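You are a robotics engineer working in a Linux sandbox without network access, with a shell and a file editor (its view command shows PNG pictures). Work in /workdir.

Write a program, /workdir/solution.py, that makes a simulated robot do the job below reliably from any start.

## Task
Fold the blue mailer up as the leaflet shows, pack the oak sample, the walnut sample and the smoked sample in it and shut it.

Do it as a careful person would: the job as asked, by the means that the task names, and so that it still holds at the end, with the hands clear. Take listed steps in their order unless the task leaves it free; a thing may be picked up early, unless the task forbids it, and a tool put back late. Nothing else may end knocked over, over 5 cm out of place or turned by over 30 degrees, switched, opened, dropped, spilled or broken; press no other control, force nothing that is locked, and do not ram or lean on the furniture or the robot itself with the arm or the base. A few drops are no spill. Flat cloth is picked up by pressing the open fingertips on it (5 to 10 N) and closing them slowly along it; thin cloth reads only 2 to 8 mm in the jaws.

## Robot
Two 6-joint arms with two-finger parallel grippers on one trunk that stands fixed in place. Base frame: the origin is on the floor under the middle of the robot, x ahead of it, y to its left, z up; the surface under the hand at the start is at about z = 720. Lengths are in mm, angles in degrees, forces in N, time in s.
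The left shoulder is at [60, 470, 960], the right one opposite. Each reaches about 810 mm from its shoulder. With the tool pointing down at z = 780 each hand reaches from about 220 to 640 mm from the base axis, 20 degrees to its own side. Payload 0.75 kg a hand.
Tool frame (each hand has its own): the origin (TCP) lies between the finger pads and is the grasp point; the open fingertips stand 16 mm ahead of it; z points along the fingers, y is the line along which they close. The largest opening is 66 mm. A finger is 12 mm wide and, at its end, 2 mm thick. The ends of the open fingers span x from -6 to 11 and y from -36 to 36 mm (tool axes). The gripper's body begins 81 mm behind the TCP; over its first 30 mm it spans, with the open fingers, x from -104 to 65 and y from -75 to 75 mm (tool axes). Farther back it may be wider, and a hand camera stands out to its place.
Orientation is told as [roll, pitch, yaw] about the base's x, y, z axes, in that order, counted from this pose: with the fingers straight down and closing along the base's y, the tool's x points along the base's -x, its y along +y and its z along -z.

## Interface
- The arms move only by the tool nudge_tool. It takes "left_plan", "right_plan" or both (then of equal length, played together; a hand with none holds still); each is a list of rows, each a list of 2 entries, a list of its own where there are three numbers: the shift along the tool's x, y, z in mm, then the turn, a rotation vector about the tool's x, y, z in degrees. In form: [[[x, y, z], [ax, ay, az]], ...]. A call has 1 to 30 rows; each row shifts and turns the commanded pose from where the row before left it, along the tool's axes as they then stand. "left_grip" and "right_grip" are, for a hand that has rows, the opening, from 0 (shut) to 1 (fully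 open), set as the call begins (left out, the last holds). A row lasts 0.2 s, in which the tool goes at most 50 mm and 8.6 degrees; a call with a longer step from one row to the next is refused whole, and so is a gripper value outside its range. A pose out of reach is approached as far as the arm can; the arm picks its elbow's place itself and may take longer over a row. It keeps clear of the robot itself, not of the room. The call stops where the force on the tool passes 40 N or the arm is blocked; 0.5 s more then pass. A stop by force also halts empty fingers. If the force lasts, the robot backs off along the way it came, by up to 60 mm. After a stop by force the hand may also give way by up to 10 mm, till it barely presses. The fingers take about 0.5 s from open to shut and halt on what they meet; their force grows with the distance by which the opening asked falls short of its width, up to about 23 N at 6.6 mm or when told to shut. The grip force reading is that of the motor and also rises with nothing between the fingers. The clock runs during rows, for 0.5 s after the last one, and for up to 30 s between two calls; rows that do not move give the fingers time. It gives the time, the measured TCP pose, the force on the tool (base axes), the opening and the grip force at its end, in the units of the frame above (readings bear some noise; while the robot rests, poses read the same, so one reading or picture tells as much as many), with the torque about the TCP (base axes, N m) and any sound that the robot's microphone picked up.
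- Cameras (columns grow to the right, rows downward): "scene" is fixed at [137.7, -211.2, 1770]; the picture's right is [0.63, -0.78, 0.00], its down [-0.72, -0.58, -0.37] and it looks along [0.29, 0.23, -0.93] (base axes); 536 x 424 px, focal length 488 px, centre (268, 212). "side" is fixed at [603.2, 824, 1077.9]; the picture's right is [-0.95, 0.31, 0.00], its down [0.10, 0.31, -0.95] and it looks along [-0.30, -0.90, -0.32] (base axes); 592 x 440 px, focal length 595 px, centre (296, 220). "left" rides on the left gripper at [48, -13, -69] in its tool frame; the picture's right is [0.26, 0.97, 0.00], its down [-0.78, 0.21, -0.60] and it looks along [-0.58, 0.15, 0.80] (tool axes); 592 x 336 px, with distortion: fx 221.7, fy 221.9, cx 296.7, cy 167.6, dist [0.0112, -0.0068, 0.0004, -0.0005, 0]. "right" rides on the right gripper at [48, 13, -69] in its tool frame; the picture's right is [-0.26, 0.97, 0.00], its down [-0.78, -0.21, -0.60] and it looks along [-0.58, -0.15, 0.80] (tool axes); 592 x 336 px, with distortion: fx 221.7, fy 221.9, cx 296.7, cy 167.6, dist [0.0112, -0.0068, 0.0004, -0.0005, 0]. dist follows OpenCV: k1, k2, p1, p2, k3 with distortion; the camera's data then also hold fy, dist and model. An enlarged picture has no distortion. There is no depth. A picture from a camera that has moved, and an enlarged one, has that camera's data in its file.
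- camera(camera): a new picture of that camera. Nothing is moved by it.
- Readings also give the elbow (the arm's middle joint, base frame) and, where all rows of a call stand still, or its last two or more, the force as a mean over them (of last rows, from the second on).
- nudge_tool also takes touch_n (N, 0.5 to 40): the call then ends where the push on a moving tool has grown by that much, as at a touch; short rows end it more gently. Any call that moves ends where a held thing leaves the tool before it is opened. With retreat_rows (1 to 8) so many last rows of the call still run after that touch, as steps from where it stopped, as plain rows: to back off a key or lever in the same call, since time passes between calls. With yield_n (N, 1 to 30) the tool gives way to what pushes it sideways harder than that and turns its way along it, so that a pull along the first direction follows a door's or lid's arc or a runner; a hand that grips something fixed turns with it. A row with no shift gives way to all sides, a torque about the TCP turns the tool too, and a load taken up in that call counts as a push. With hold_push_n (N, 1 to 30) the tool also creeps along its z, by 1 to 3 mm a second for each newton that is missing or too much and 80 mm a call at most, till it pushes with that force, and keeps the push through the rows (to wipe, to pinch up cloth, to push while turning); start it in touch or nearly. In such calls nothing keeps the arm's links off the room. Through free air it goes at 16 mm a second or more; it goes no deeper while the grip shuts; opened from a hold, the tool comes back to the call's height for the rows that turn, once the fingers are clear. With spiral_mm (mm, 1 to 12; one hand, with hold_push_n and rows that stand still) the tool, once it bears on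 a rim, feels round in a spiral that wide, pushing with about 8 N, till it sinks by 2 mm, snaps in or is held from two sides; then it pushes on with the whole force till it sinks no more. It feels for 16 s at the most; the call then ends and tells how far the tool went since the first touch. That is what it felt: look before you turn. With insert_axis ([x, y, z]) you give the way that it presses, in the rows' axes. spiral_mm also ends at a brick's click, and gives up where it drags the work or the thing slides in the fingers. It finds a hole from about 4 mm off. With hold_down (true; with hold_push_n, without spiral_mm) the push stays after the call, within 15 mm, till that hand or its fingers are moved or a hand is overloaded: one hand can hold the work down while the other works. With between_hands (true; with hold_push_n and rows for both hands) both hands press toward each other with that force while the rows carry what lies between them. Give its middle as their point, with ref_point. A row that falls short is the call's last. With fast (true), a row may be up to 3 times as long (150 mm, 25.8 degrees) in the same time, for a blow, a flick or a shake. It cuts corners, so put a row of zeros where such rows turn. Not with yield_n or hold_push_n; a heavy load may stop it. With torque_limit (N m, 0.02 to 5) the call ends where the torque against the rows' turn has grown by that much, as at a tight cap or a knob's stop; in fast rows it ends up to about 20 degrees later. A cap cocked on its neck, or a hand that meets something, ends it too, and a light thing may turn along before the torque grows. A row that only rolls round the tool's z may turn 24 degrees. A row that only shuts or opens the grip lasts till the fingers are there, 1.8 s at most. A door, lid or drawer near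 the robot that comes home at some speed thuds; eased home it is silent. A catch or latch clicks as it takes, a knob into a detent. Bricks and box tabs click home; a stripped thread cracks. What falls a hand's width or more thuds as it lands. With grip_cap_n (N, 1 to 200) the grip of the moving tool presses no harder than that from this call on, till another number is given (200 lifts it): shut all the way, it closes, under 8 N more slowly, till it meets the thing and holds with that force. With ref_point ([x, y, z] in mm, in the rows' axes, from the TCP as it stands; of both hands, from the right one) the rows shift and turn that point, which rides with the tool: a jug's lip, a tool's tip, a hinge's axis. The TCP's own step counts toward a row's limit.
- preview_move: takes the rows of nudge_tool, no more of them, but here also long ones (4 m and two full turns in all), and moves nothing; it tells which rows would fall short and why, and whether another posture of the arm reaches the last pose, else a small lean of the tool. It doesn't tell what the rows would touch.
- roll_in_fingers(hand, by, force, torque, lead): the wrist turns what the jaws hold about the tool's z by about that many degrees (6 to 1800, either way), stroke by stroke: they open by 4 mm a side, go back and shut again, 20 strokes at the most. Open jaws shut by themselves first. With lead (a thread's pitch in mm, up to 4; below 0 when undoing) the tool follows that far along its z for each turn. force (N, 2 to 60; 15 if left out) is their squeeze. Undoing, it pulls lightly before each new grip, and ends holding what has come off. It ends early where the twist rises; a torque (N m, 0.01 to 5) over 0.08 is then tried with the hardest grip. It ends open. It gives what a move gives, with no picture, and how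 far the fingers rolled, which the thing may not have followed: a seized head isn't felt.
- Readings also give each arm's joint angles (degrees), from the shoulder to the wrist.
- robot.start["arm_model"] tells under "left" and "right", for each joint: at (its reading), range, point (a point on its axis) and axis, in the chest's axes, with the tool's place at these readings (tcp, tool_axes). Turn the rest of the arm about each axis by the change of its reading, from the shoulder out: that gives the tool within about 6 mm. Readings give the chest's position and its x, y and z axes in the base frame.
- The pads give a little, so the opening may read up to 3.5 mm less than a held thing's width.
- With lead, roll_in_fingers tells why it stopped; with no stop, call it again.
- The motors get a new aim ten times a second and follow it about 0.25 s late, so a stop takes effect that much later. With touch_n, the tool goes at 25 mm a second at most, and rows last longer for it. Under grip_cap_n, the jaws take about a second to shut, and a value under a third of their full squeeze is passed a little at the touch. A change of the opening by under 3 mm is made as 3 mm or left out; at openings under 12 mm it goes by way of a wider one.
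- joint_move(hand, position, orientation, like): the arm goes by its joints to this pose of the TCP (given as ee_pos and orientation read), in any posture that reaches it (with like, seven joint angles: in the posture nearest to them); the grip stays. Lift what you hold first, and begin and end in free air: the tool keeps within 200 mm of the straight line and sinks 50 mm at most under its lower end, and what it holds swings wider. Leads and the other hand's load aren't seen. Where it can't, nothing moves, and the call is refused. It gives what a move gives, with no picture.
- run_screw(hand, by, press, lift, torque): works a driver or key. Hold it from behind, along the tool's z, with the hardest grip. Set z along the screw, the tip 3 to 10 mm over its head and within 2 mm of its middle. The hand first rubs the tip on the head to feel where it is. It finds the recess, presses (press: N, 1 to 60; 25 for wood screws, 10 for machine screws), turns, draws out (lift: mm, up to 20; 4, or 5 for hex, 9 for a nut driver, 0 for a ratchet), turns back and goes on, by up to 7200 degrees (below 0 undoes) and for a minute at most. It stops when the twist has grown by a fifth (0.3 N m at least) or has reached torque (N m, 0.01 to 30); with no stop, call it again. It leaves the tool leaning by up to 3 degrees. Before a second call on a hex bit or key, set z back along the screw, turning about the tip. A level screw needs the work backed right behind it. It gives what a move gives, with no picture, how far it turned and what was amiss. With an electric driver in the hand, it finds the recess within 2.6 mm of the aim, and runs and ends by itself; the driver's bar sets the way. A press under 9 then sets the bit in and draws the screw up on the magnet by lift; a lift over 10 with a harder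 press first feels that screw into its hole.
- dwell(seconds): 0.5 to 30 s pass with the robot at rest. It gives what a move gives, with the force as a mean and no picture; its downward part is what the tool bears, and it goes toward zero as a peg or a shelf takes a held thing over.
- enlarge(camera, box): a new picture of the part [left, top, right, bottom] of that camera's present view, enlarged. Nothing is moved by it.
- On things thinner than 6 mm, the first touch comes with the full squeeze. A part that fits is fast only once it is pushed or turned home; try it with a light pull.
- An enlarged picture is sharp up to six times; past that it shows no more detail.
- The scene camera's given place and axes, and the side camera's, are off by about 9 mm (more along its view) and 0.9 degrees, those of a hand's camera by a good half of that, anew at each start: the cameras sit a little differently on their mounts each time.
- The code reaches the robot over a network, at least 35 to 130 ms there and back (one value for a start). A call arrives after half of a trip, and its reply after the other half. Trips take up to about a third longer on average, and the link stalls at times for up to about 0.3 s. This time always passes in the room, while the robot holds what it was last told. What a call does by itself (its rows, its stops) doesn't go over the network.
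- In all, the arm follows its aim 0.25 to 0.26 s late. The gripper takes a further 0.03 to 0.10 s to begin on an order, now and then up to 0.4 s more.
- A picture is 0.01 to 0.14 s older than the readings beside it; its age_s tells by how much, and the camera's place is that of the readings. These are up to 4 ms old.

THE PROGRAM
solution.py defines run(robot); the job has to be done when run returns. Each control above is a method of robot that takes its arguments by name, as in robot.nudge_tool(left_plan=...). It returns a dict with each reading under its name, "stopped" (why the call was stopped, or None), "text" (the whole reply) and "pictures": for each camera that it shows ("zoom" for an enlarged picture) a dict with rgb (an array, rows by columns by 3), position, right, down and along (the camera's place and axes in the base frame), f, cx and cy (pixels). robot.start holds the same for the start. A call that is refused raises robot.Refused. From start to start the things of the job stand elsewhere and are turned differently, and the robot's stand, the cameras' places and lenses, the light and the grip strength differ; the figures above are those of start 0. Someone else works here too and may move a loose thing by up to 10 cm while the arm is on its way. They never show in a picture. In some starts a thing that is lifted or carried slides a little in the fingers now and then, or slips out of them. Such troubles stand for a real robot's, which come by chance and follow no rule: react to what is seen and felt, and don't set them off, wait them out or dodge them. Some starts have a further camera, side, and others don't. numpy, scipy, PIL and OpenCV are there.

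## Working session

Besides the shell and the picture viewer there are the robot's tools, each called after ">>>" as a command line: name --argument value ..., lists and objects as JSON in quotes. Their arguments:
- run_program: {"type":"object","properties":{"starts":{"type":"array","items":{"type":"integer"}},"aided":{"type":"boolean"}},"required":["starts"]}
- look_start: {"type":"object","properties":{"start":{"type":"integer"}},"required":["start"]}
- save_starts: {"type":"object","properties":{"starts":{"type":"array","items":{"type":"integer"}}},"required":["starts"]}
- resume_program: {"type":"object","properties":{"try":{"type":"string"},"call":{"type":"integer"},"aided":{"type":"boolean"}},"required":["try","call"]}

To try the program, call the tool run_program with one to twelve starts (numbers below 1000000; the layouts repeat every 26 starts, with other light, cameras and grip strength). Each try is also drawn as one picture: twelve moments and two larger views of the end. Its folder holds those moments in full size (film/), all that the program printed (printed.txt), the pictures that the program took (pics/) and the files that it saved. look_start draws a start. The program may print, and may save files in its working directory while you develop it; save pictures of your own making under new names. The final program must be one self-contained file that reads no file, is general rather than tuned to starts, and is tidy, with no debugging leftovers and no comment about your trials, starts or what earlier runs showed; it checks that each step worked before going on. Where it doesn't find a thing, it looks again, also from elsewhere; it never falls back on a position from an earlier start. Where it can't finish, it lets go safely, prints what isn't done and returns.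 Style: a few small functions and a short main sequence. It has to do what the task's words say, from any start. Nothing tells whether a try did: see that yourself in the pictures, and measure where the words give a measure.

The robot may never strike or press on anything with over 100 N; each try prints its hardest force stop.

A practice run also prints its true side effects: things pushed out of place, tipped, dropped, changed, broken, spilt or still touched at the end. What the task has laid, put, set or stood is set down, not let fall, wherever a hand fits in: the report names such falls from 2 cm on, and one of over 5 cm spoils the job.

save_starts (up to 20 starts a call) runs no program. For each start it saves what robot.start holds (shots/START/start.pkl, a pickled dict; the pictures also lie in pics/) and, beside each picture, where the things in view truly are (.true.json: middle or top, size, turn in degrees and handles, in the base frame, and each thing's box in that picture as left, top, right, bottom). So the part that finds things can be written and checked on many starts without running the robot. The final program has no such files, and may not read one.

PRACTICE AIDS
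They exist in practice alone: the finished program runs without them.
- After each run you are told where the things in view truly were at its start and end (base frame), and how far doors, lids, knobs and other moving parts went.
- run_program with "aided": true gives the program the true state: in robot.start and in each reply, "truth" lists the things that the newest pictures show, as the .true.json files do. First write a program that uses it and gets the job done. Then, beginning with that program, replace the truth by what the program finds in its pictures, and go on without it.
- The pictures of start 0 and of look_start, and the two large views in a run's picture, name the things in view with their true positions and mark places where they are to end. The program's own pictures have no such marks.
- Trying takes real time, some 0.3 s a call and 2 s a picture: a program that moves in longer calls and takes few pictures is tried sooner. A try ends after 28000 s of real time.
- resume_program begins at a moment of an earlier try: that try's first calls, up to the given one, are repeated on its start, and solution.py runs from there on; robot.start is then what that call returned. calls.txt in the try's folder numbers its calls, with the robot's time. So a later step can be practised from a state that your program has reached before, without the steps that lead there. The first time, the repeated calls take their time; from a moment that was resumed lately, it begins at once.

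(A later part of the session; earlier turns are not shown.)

```bash
cd /workdir; R=$(ls runs|tail -1); cut -c1-210 runs/$R/log.txt
```

```text
== #318 t677 real 0 step 5 folding the ears in
#320 t677 look ok E(380,-6,-89.9) front=84 back=89 tuck=2 lfe=-11 lbe=-16 lo=2 lt=-2 rfe=-12 rbe=-16 rw=7 rt=-3 | 610/748 1.2s
           T(375,-3,-89.0 tilt 0) lbe=-14 lfe=-12 rfe=-12 rlw=8
#329 t694 look ok E(384,-7,-89.7) front=89 back=87 tuck=4 lfe=-11 lbe=-16 li=2 rfe=-11 rbe=-14 rw=10 ro=3 rt=-4 | 465/550 1.1s
           T(378,-3,-89.0 tilt 0) bw=87 fw=90 lbe=-14 lfe=-12 rfe=-12
#329 t694 right swing_ear 0
      hold err [-1.1  3.1  2.7] F [-4.9 -4.6  4. ]
#335 snap hold T(378,-4,-89.0 tilt 0) bw=75 fw=90 lfe=-12 rbe=153 rfe=-12 rlw=8
#341 t729 look ok E(384,-8,-90.0) front=89 back=75 tuck=3 lfe=-11 lbe=-15 lt=2 li=3 rfe=-11 rbe=89 rw=10 ro=2 rt=-3 | 532/652 2.1s rbe 51/59 back 218/304
           T(378,-4,-89.0 tilt 0) bw=75 fw=90 lbe=-14 lfe=-12 rbe=89 rfe=-12
#341 t729 right swing_ear 0
      hold err [2.7 0.8 2. ] F [ 7.8 -0.1 -5.1]
#349 snap hold T(377,-6,-90.0 tilt 0) bw=75 fw=89 lbe=-14 lfe=-11 rbe=89 rfe=164
#355 t767 look ok E(382,-10,-91.0) front=89 back=74 tuck=3 lfe=-11 lbe=-15 rfe=97 rbe=89 rw=10 ro=3 rt=-4 | 585/687 0.9s rfe 35/37 front 72/80
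           T(377,-6,-90.0 tilt 0) bw=75 fw=90 lbe=-14 lfe=-11 rbe=89 rfe=97
#362 t782 look ok E(383,-12,-90.0) front=86 back=75 tuck=5 lfe=-11 lbe=-15 rfe=96 rbe=89 rw=10 ro=3 rt=-4 | 758/887 0.6s
           T(378,-7,-89.0 tilt 0) lfe=-11 rbe=89 rfe=97 rlw=8
#376 t803 look ok E(379,-4,-90.5) front=88 back=76 tuck=4 lfe=-11 lbe=-15 rfe=96 rbe=89 rw=7 ro=3 rt=-4 | 486/560 0.6s
           T(374,-1,-90.0 tilt 0) bw=75 fw=90 lfe=-11 rbe=89 rfe=97 rlw=8
#376 t803 left swing_ear 0
      hold err [ 2.9  4.5 -1.4] F [-2.6  5.3  4.2]
#382 snap hold T(374,-1,-90.0 tilt 0) bw=72 fw=90 lbe=155 lfe=-11 rbe=89 rfe=97
#388 t837 look ok E(380,-3,-90.6) front=88 back=72 tuck=2 lfe=-11 lbe=92 rfe=96 rbe=90 rw=8 ro=3 rt=-4 | 489/577 2.1s lbe 39/46 back 198/251
           T(374,-1,-90.0 tilt 0) bw=72 fw=90 lbe=91 lfe=-11 rbe=89 rfe=97 rlw=8
#388 t837 left swing_ear 0
      hold err [ 2.7  3.  -1.3] F [ 5.2  0.2 -4. ]
#395 snap hold T(373,0,-89.0 tilt 0) bw=72 fw=89 lbe=91 lfe=160 rbe=89 rfe=97
#401 t874 look ok E(378,-3,-90.0) front=88 back=71 lid=2 lfe=96 lbe=92 lo=3 lt=-3 rfe=96 rbe=90 rw=8 ro=3 rt=-4 | 507/595 0.8s lfe 25/37 front 57/63
           T(373,0,-89.0 tilt 0) bw=72 fw=89 lbe=90 lfe=93 rbe=89 rfe=97 rlw=8
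== #401 t874 real 124 step 6 making the side walls
#401 t874 left right_back 0
      hold err [-0.6 -0.8 -1.6] F [ 9.4 -5.9 -2. ]
#406 snap hold T(373,0,-89.0 tilt 2) bw=93 fw=92 lbe=90 llw=6 lid=6 rbe=89 rfe=97 rlw=8
#411 t898 look ok E(379,-2,-89.9) front=88 back=89 lid=4 lfe=97 lbe=93 lw=3 lo=3 lt=-3 rfe=96 rbe=90 rw=7 ro=3 rt=-4 | 459/562 1.9s back 211/266
           T(373,0,-89.0 tilt 0) bw=89 fw=89 lbe=90 lfe=93 rbe=89 rfe=97 rlw=8
#411 t898 left raise_side 0
#416 snap raise_side_1587 T(371,-1,-90.0 tilt 13) bw=85 fw=77 lbe=90 lfe=93 rbe=89 rfe=97
      err [0.3 3.6 0.7] w 65.9
#420 snap raise_side_1589 T(372,0,-90.0 tilt 14) bw=85 fw=76 lbe=90 lfe=93 rbe=89 rfe=97
      err [2.1 2.9 0.3] w 65.9
#422 snap raise_side_1590 T(372,0,-90.0 tilt 14) bw=85 fw=76 lbe=90 lfe=93 low=4 rbe=89 rfe=97
      err [0.  3.9 1.1] w 65.9
      hold err [ 0.4 -0.7 -2.6] F [-5.8  7.2 -0.1]
#427 snap hold T(371,-2,-90.0 tilt 0) fw=90 lfe=93 liw=5 low=89 lwt=6 rbe=89 rfe=97
#430 snap raise_side_1596 T(371,-2,-90.0 tilt 0) bw=84 fw=90 lfe=93 rbe=89 rfe=97 rlw=8
      err [ 1.1  1.4 -0.4] w 65.9
#433 t935 look ok E(377,-6,-90.5) front=89 back=83 lid=3 lfe=95 lbe=92 lw=3 lo=49 lt=-2 rfe=96 rbe=91 rw=9 ro=2 rt=-4 | 404/557 1.7s lo 101/153
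           T(371,-2,-90.0 tilt 0) bw=84 fw=90 lfe=93 rbe=89 rfe=97 rlw=8
#433 t935 left close_side
#436 snap roll_side_1610 T(371,-2,-90.0 tilt 0) bw=84 fw=90 lfe=93 rbe=89 rfe=97 rlw=8
      err [1.4 2.9 0.3] w 60.2
#438 snap roll_side_1611 T(371,-2,-90.0 tilt 0) bw=84 fw=90 lbe=90 lfe=93 liw=4 low=87 lwt=4 rbe=89 rfe=97
      err [ 2.6 -0.2 -1.5] w 59.8
#440 snap roll_side_1612 T(371,-2,-90.0 tilt 0) fw=90 lbe=91 lfe=93 liw=11 low=90 lwt=69 rbe=89 rfe=97
      err [ 3.1  1.6 -4.2] w 59.8
#447 snap roll_side_1614 T(371,-6,-90.0 tilt 0) bw=84 fw=88 lbe=91 lfe=93 liw=43 low=89 lwt=94 rbe=89 rfe=97
      err [ 2.4  0.8 -4.3] w 60.2
#449 snap latch_side_1620 T(371,2,-91.0 tilt 1) bw=84 fw=88 lbe=89 lfe=92 liw=38 low=89 lwt=93 rbe=89 rfe=97
      err [ 3.5  2.3 -2.6] w 48.6
#451 snap latch_side_1620 T(373,-6,-91.0 tilt 0) bw=85 fw=88 lbe=89 lfe=92 liw=48 low=89 lwt=95 rbe=89 rfe=97
      err [-3.1  3.9  1.6] w 36.2
#453 snap latch_side_1620 T(373,-3,-91.0 tilt 0) bw=85 fw=88 lbe=89 lfe=90 liw=64 low=89 lwt=96 rbe=89 rfe=97
      err [ 0.   3.9 -1.2] w 26.6
#455 snap latch_side_1620 T(374,-5,-91.0 tilt 0) bw=85 fw=88 lbe=89 lfe=89 liw=78 low=89 lwt=87 rbe=89 rfe=97
      err [-3.5  4.7  3.6] w 21.1
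#457 snap latch_side_1621 T(373,-6,-91.0 tilt 0) bw=85 fw=88 lbe=90 lfe=90 liw=110 low=90 lwt=71 rbe=88 rfe=96
      err [-3.5  4.4  2.4] w 8.3
   #460 heard: click
#461 snap latch_side_1624 T(374,-5,-91.0 tilt 0) bw=86 fw=88 lbe=90 lfe=90 liw=99 low=90 lwt=81 rbe=88 rfe=96
      err [-3.2  4.8 11.6] w 8.6
#465 snap latch_side_1627 T(376,-8,-90.0 tilt 0) bw=88 fw=88 lbe=89 lfe=89 liw=98 low=90 lwt=82 rfe=96
      err [ 4.4 -0.7 -5.5] w 61.4
#467 snap latch_side_1628 T(376,-8,-90.0 tilt 0) lbe=89 lfe=89 liw=98 low=90 lwt=82 rfe=96 rlw=8
      err [ 1.8  3.  -0.8] w 61.4
#470 t991 look ok E(382,-12,-91.0) front=87 back=88 lid=2 lfe=92 lbe=91 lw=3 lo=88 lt=89 li=92 rfe=97 rbe=90 rw=8 rt=-4 | 507/640 1.1s
           T(376,-8,-90.0 tilt 0) lfe=89 liw=98 low=90 lwt=82 rbe=88 rfe=96 rlw=8
#481 t1010 look ok E(380,-4,-89.8) front=88 back=88 lid=2 tuck=2 lfe=92 lbe=91 lw=3 lo=92 lt=89 li=92 rfe=96 rbe=89 rw=9 ro=4 rt=-5 | 476/548 0.5s
           T(374,1,-89.0 tilt 0) bw=88 fw=90 lbe=89 lfe=89 liw=98 low=90 lwt=82 rbe=88 rfe=96
#481 t1010 right raise_side 0
#486 snap raise_side_1587 T(371,2,-89.0 tilt 1) bw=88 fw=90 lbe=89 lfe=90 liw=98 low=90 lwt=82 rbe=88
      err [-1.5  1.   0.5] w 65.6
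#493 snap raise_side_1589 T(372,1,-89.0 tilt 1) fw=90 lbe=89 lfe=90 liw=98 low=90 lwt=82 rbe=88 rfe=96
      err [0.3 1.5 1.2] w 65.9
#495 snap raise_side_1590 T(372,1,-89.0 tilt 1) fw=90 lbe=89 lfe=90 liw=98 low=90 lwt=82 rbe=88 rfe=96 riw=3 row=5 rwt=3
      err [-1.2  4.1  5. ] w 65.9
      hold err [-0.8 -1.3  2.5] F [-5.3 -7.2  1.2]
#500 snap hold T(377,4,-86.0 tilt 0) fw=90 lbe=89 lfe=90 liw=98 low=90 lwt=82 riw=4 rlw=8 rwt=5
#503 snap raise_side_1596 T(377,4,-87.0 tilt 0) bw=88 fw=90 lbe=89 lfe=90 liw=98 low=90 lwt=82 rfe=96
      err [1.4 1.2 2.3] w 65.6
#506 t1048 look ok E(383,0,-88.2) front=89 back=88 tuck=2 lfe=92 lbe=91 lw=3 lo=94 lt=89 li=92 rfe=94 rbe=88 rw=8 ro=48 rt=-3 ri=3 | 482/571 1.5s ro 159/174
           T(377,4,-87.0 tilt 0) bw=88 fw=90 lbe=89 lfe=90 liw=98 low=90 lwt=82 rfe=96
#506 t1048 right close_side
#509 snap roll_side_1610 T(377,3,-87.0 tilt 0) bw=88 fw=90 lbe=89 lfe=90 liw=98 low=90 lwt=82
      err [ 0.4 -2.9 -0.6] w 59.8
#511 snap roll_side_1611 T(380,6,-85.0 tilt 0) fw=90 lbe=89 lfe=90 liw=98 low=90 lwt=82 rfe=96 riw=4 rlw=9 row=87 rwt=4
      err [-0.1  1.2  1.5] w 59.5
#513 snap roll_side_1612 T(379,5,-86.0 tilt 0) fw=90 lfe=90 liw=98 low=90 lwt=82 rbe=90 rfe=96 riw=12 rlw=9 row=90 rwt=63
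      err [ 0.6  1.  -1.6] w 59.5
#520 snap roll_side_1614 T(380,10,-86.0 tilt 0) bw=88 fw=90 liw=98 lwt=82 rbe=89 rfe=95 riw=32 rlw=9 row=89 rwt=98
      err [0.5 2.6 0. ] w 59.8
#522 snap latch_side_1620 T(381,5,-85.0 tilt 0) bw=88 fw=90 liw=98 lwt=82 rbe=89 rfe=95 riw=27 rlw=9 row=89 rwt=98
      err [-0.3  3.4  0.4] w 48.0
#524 snap latch_side_1620 T(381,8,-86.0 tilt 0) bw=89 fw=90 liw=98 lwt=82 rbe=89 rfe=91 riw=44 rlw=9 row=89 rwt=98
      err [-1.4  1.7  1.1] w 37.8
#526 snap latch_side_1620 T(381,8,-86.0 tilt 0) bw=89 fw=90 lfe=90 liw=98 lwt=82 rbe=89 rfe=90 riw=58 rlw=9 row=89 rwt=98
      err [-2.9  2.4  2.3] w 27.8
#528 snap latch_side_1620 T(382,10,-86.0 tilt 0) bw=89 fw=90 lfe=90 liw=98 rbe=89 rfe=89 riw=70 rlw=9 row=89 rwt=93
      err [-6.4  2.7  6.7] w 21.8
#530 snap latch_side_1621 T(384,11,-87.0 tilt 1) bw=89 fw=90 lfe=90 liw=98 rbe=90 rfe=90 riw=108 rlw=9 row=90 rwt=72
      err [-5.9  4.5  7.9] w 8.3
   #533 heard: click
#534 snap latch_side_1624 T(385,9,-88.0 tilt 0) bw=89 fw=90 lfe=90 liw=98 rbe=90 rfe=90 riw=97 rlw=9 row=90 rwt=83
      err [-4.3  3.   1.5] w 9.3
#538 snap latch_side_1627 T(387,8,-88.0 tilt 0) bw=89 fw=90 lwt=82 rbe=89 rfe=89 riw=97 rlw=9 row=90 rwt=83
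      err [0.3 2.6 1.1] w 62.4
#540 snap latch_side_1628 T(387,8,-88.0 tilt 0) lfe=90 liw=98 low=90 lwt=82 rbe=89 rfe=89 riw=97 rlw=9 row=90 rwt=83
      err [1.4 1.4 0.6] w 62.4
#543 t1104 look ok E(394,5,-89.1) front=88 back=90 lfe=93 lbe=92 lw=3 lo=89 lt=90 li=92 rfe=90 rbe=90 rw=10 ro=91 rt=88 ri=92 | 483/653 1.1s
           T(387,8,-88.0 tilt 0) lbe=89 lfe=90 liw=98 low=90 lwt=82 rfe=89 riw=97 rlw=9 row=90 rwt=83
== #543 t1104 real 285 step 7 packing the oak sample
#548 samples 1.0s walnut(570,278,0) smoked(562,-280,-53) oak(418,352,-112) T oak(411,356,-113) walnut(558,281,1) smoked(560,-274,-49)
#552 t1122 look ok E(393,4,-88.8) front=89 back=90 lfe=93 lbe=92 lw=2 lo=88 lt=91 li=92 rfe=90 rbe=90 rw=10 ro=97 rt=88 ri=92 | 483/603 1.0s
           T(387,8,-88.0 tilt 0) lbe=89 liw=98 low=90 lwt=82 rbe=89 rfe=89 riw=97 rlw=9 row=90 rwt=83
#552 t1122 left stow oak
#555 measure [ 418.5  352.5  736.  -114. ] guess [417.5 352.5 736.   67.5] T[411.0, 356.0, 728.0, -113.0]
#577 measure [ 399.7   28.   739.  -178.5] guess [395.2  29.  739.    1.2] T[393.0, 33.0, 731.0, -178.0]
== #578 t1160 real 308 step 8 packing the walnut sample
#583 samples 1.0s walnut(570,278,0) smoked(562,-280,-53) T oak(393,33,-178) walnut(558,281,1) smoked(560,-274,-49)
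#587 t1178 look ok E(393,4,-88.8) front=89 back=89 lfe=93 lbe=92 lw=2 lo=88 lt=92 li=92 rfe=90 rbe=90 rw=10 ro=97 rt=88 ri=92 | 477/605 1.2s
           T(386,8,-88.0 tilt 0) lbe=89 liw=98 low=90 lwt=82 rbe=89 rfe=90 riw=97 rlw=9 row=90 rwt=83
#587 t1178 left stow walnut
#591 measure [565. 276. 736.   0.] guess [570.  277.5 736.    0. ] T[558.0, 281.0, 728.0, 1.0]
#608 measure [393.7 -21.7 739.    0. ] guess [395.7 -20.7 739.    1.2] T[387.0, -17.0, 731.0, 0.0]
== #609 t1220 real 335 step 9 packing the smoked sample
#614 samples 1.0s smoked(562,-280,-53) T oak(392,36,180) walnut(387,-17,0) smoked(560,-274,-49)
#618 t1238 look ok E(394,5,-89.0) front=88 back=90 lfe=92 lbe=92 lw=2 lo=89 lt=93 li=92 rfe=90 rbe=89 rw=10 ro=98 rt=88 ri=92 | 467/680 1.1s
           T(386,9,-88.0 tilt 0) lbe=89 lfe=90 liw=98 low=90 lwt=82 rbe=89 rfe=90 riw=97 rlw=9 row=90 rwt=83
#618 t1238 right stow smoked
#622 measure [ 561.  -281.   736.   -49.5] guess [ 562.5 -280.   736.   -52.5] T[560.0, -274.0, 728.0, -49.0]
#645 measure [397.5   2.6 755.    0. ] guess [396.    4.6 755.    1. ] T[387.0, -17.0, 731.0, 0.0] T[393.0, 6.0, 747.0, 1.0]
== #646 t1284 real 362 step 10 bending the tuck flap and the wings
#649 t1290 look ok E(394,5,-89.1) front=88 back=90 lfe=92 lbe=91 lw=2 lo=89 lt=94 li=92 rfe=91 rbe=89 rw=10 ro=99 rt=88 ri=92 | 449/661 1.1s
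           T(386,9,-88.0 tilt 0) lbe=89 lfe=90 liw=98 low=90 lwt=82 rbe=89 rfe=90 riw=97 rlw=9 row=90 rwt=83
#649 t1290 right bend_tuck 0
      hold err [-0.5  1.  -0.7] F [-3.3 -1.   4.2]
#661 snap hold T(418,11,-89.0 tilt 1) bw=91 fw=90 lwt=82 lid=12 rbe=90 rfe=90 riw=97 rlw=-14 row=90 rwt=83 tf=125
#669 t1340 look ok E(405,3,-89.3) front=89 back=91 lid=3 tuck=67 lfe=93 lbe=90 lo=89 lt=95 li=92 rfe=91 rbe=88 ro=98 rt=88 ri=92 | 521/739 1.6s tuck 101/140 lid 104/121
           T(399,9,-88.0 tilt 0) lbe=90 lfe=90 liw=98 low=90 lwt=82 rbe=90 rfe=90 riw=97 row=90 rwt=83
#682 t1358 look ok E(385,-1,-89.6) front=87 back=92 tuck=66 lfe=93 lbe=90 lw=2 lo=92 lt=95 li=92 rfe=91 rbe=84 ro=99 rt=88 ri=92 | 396/533 1.0s
           T(378,3,-89.0 tilt 1) bw=91 fw=90 lbe=90 lfe=90 liw=98 low=90 lwt=82 rfe=90 riw=96 tf=68
#682 t1358 right swing_wing 0
      hold err [0.6 7.7 3.2] F [-3.2 -4.8  3.9]
#689 snap hold T(376,5,-89.0 tilt 0) fw=89 lbe=89 lfe=89 liw=98 low=90 lwt=82 lid=-4 rbe=89 rlw=153 rwt=83 tf=68
#695 t1398 look ok E(383,0,-90.0) front=87 back=89 tuck=66 lfe=93 lbe=90 lw=3 lo=89 lt=95 li=92 rfe=92 rbe=83 rw=89 ro=100 rt=88 ri=92 | 423/574 1.7s rw 57/62 lid 146/201
           T(375,5,-89.0 tilt 0) bw=89 fw=89 lbe=89 lfe=89 liw=98 low=90 lwt=82 rfe=89 riw=96
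#701 t1410 look ok E(381,0,-90.0) front=87 back=90 tuck=66 lfe=92 lbe=90 lw=2 lo=89 lt=96 li=92 rfe=93 rbe=82 rw=89 ro=100 rt=88 ri=92 | 503/694 1.0s
           T(374,4,-89.0 tilt 0) lbe=89 lfe=89 liw=98 low=90 lwt=82 rfe=89 riw=96 rlw=90 row=90 rwt=83
#710 t1425 look ok E(385,2,-89.6) front=89 back=88 lid=3 tuck=66 lfe=91 lbe=89 lo=88 lt=98 li=93 rfe=93 rbe=82 rw=88 ro=100 rt=88 ri=92 | 401/472 0.5s
           T(380,7,-89.0 tilt 0) bw=90 fw=90 lfe=90 rbe=89 rfe=90 riw=96 rlw=90 row=90 rwt=83 tf=68
#710 t1425 left swing_wing 0
      hold err [1.7 7.8 2.2] F [-4.   4.   3.4]
#717 snap hold T(380,7,-89.0 tilt 0) fw=90 lbe=89 llw=157 lwt=82 lid=-4 rbe=89 rfe=90 riw=96 row=90 rwt=83 tf=68
#723 t1464 look ok E(385,2,-90.0) front=90 back=87 lid=2 tuck=66 lfe=91 lbe=88 lw=91 lo=88 lt=98 li=93 rfe=93 rbe=82 rw=89 ro=100 rt=88 ri=92 | 397/466 0.8s lw 34/35 lid 190/223
           T(380,7,-89.0 tilt 0) bw=89 fw=90 lfe=89 liw=98 rbe=89 rfe=90 riw=96 rlw=90 row=90 rwt=83
#729 t1475 look ok E(386,3,-90.0) front=89 back=89 tuck=67 lfe=91 lbe=89 lw=92 lo=89 lt=98 li=92 rfe=92 rbe=84 rw=89 ro=99 rt=88 ri=92 | 511/634 1.0s
           T(380,7,-89.0 tilt 0) lbe=89 lfe=89 liw=98 llw=92 low=90 lwt=82 rfe=90 riw=96 rlw=90 row=90 rwt=83
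== #729 t1475 real 480 step 11 shutting the lid
#739 t1494 look ok E(387,3,-90.4) front=88 back=90 tuck=66 lfe=91 lbe=89 lw=93 lo=89 lt=98 li=92 rfe=93 rbe=83 rw=89 ro=100 rt=88 ri=92 | 411/590 1.1s
           T(380,7,-89.0 tilt 0) bw=89 fw=90 lbe=89 lfe=89 liw=84 llw=92 low=90 lwt=95 rwt=83 tf=68
#739 t1494 right crease_lid 0
      hold err [ 5.6  2.9 -7.3] F [2.6 0.2 3.6]
#745 snap hold T(379,7,-90.0 tilt 0) fw=90 lbe=90 lfe=90 liw=84 llw=92 low=90 lwt=95 lid=77 rlw=89 rwt=83 tf=68
#750 t1524 look ok E(385,2,-90.9) front=91 back=91 lid=45 tuck=68 lfe=91 lbe=89 lw=93 lo=89 lt=98 li=92 rfe=95 rbe=83 rw=88 ro=100 rt=88 ri=92 | 379/504 1.6s lid 99/108 tuck 80/84
           T(379,7,-90.0 tilt 0) bw=91 fw=90 lbe=90 lfe=90 liw=84 llw=92 low=90 lwt=95 lid=46 rlw=89 tf=68
#750 t1524 right tuck_in 0
#753 snap tuck_in_1741 T(379,7,-90.0 tilt 0) fw=90 lbe=90 lfe=90 liw=84 llw=91 low=90 lwt=95 lid=46 rlw=89 rwt=83 tf=68
      err [ 1.2  1.8 -1.2] w 50.9
#758 snap tuck_in_1743 T(379,7,-90.0 tilt 0) fw=90 lbe=90 lfe=90 liw=84 llw=91 low=90 lwt=95 lid=46 rlw=89 rwt=83 tf=68
      err [ 0.3 -0.2 -0.1] w 50.9
#760 snap tuck_in_1747 T(379,7,-90.0 tilt 0) fw=90 lbe=90 lfe=90 liw=84 llw=91 low=90 lwt=95 lid=47 rlw=89 rwt=83 tf=82
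      err [ 0.8  0.7 -0.5] w 44.2
#763 snap tuck_in_1747 T(379,7,-90.0 tilt 0) fw=90 lbe=90 lfe=90 liw=84 llw=91 low=90 lwt=95 lid=48 rlw=89 rwt=83 tf=96
      err [ 0.5 -1.   0. ] w 36.5
#766 snap tuck_in_1747 T(379,7,-89.0 tilt 0) fw=90 lbe=90 lfe=90 liw=84 llw=91 low=90 lwt=95 lid=49 rlw=89 rwt=83 tf=113
      err [-0.  -1.  -0.2] w 28.2
   #768 stopped in row 3 (right hand): the held thing left the tool; the commanded pose is now the measured one
#770 snap tuck_in_1747 T(382,7,-88.0 tilt 1) fw=90 lbe=89 lfe=89 liw=84 llw=91 low=90 lwt=95 lid=51 rlw=89 rwt=83 tf=124
      err [-3.6 -3.3  0.5] w 21.8
#773 snap tuck_in_1749 T(382,8,-88.0 tilt 2) fw=90 lbe=89 lfe=89 liw=84 llw=91 low=90 lwt=95 lid=70 rlw=89 rwt=83 tf=122
      err [-3.  -2.1  1.7] w 21.8
#775 snap tuck_in_1751 T(382,8,-88.0 tilt 1) fw=90 lbe=89 lfe=89 liw=84 llw=91 low=90 lwt=95 lid=66 rlw=89 rwt=83 tf=104
      err [-2.6  2.5  4.6] w 37.8
#777 snap tuck_in_1751 T(382,9,-88.0 tilt 1) fw=90 lbe=89 lfe=89 liw=84 llw=91 low=90 lwt=95 lid=69 rlw=89 rwt=83 tf=103
      err [-2.   4.8  4.4] w 49.9
#779 snap tuck_in_1753 T(382,9,-87.0 tilt 0) fw=90 lbe=89 lfe=89 liw=84 llw=91 low=90 lwt=95 lid=92 rfe=89 rwt=83 tf=88
      err [ 2.6  1.8 -2. ] w 49.6
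      hold err [ 2.5  1.5 -2.5] F [-2.1 -2.1 16.6]
#782 snap hold T(382,10,-87.0 tilt 0) fw=89 lbe=89 lfe=89 liw=84 llw=91 low=90 lwt=95 lid=92 rfe=90 rwt=83 tf=88
#785 snap tuck_in_1757 T(382,10,-87.0 tilt 0) fw=89 lbe=90 lfe=89 liw=84 llw=91 low=90 lwt=95 lid=92 rfe=90 rwt=83 tf=88
      err [ 0.5  2.5 -0.1] w 49.9
#787 snap tuck_in_1758 T(381,10,-87.0 tilt 0) bw=91 fw=89 lbe=90 lfe=89 liw=84 llw=91 low=90 lwt=95 lid=91 rwt=83 tf=88
      err [ 2.9  1.3 -0.2] w 49.9
#790 t1576 look ok E(389,6,-88.2) front=88 back=91 lid=108 tuck=66 lfe=91 lbe=90 lw=93 lo=88 lt=99 li=92 rfe=95 rbe=84 rw=89 ro=102 rt=88 ri=92 | 457/572 1.7s lid 72/81 tuck 31/34
           T(381,10,-87.0 tilt 0) bw=91 fw=89 lbe=90 lfe=89 liw=84 llw=91 low=90 lwt=95 lid=91 rlw=89 rwt=83 tf=88
#796 t1592 look ok E(388,6,-88.0) front=88 back=91 lid=109 tuck=66 lfe=92 lbe=89 lw=93 lo=88 lt=100 li=92 rfe=96 rbe=84 rw=91 ro=104 rt=88 ri=92 | 498/610 1.7s lid 98/108
           T(381,11,-87.0 tilt 0) lbe=90 liw=85 llw=91 low=90 lwt=94 rbe=90 rfe=89 riw=96 rlw=89 row=90 rwt=83
PRINT The mailer is folded, packed and shut.
== end #796 t1592 real 553
```

```bash
cd /workdir; ls; wc -l src/*.py; ls runs | tail -10
```

```text
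__pycache__
dev
pics
runs
shots
solution.py
src
start0
  105 src/a_geometry.py
  242 src/b_arms.py
   94 src/c_card.py
  330 src/d_vision.py
   98 src/e_eyes.py
  234 src/f_moves.py
  192 src/g_samples.py
  481 src/h_folding.py
   31 src/i_main.py
 1807 total
042_start25
043_start25
044_start25
045_start18
045_start3
046_start18
047_start18
048_start18
048_start3
049_start18
```

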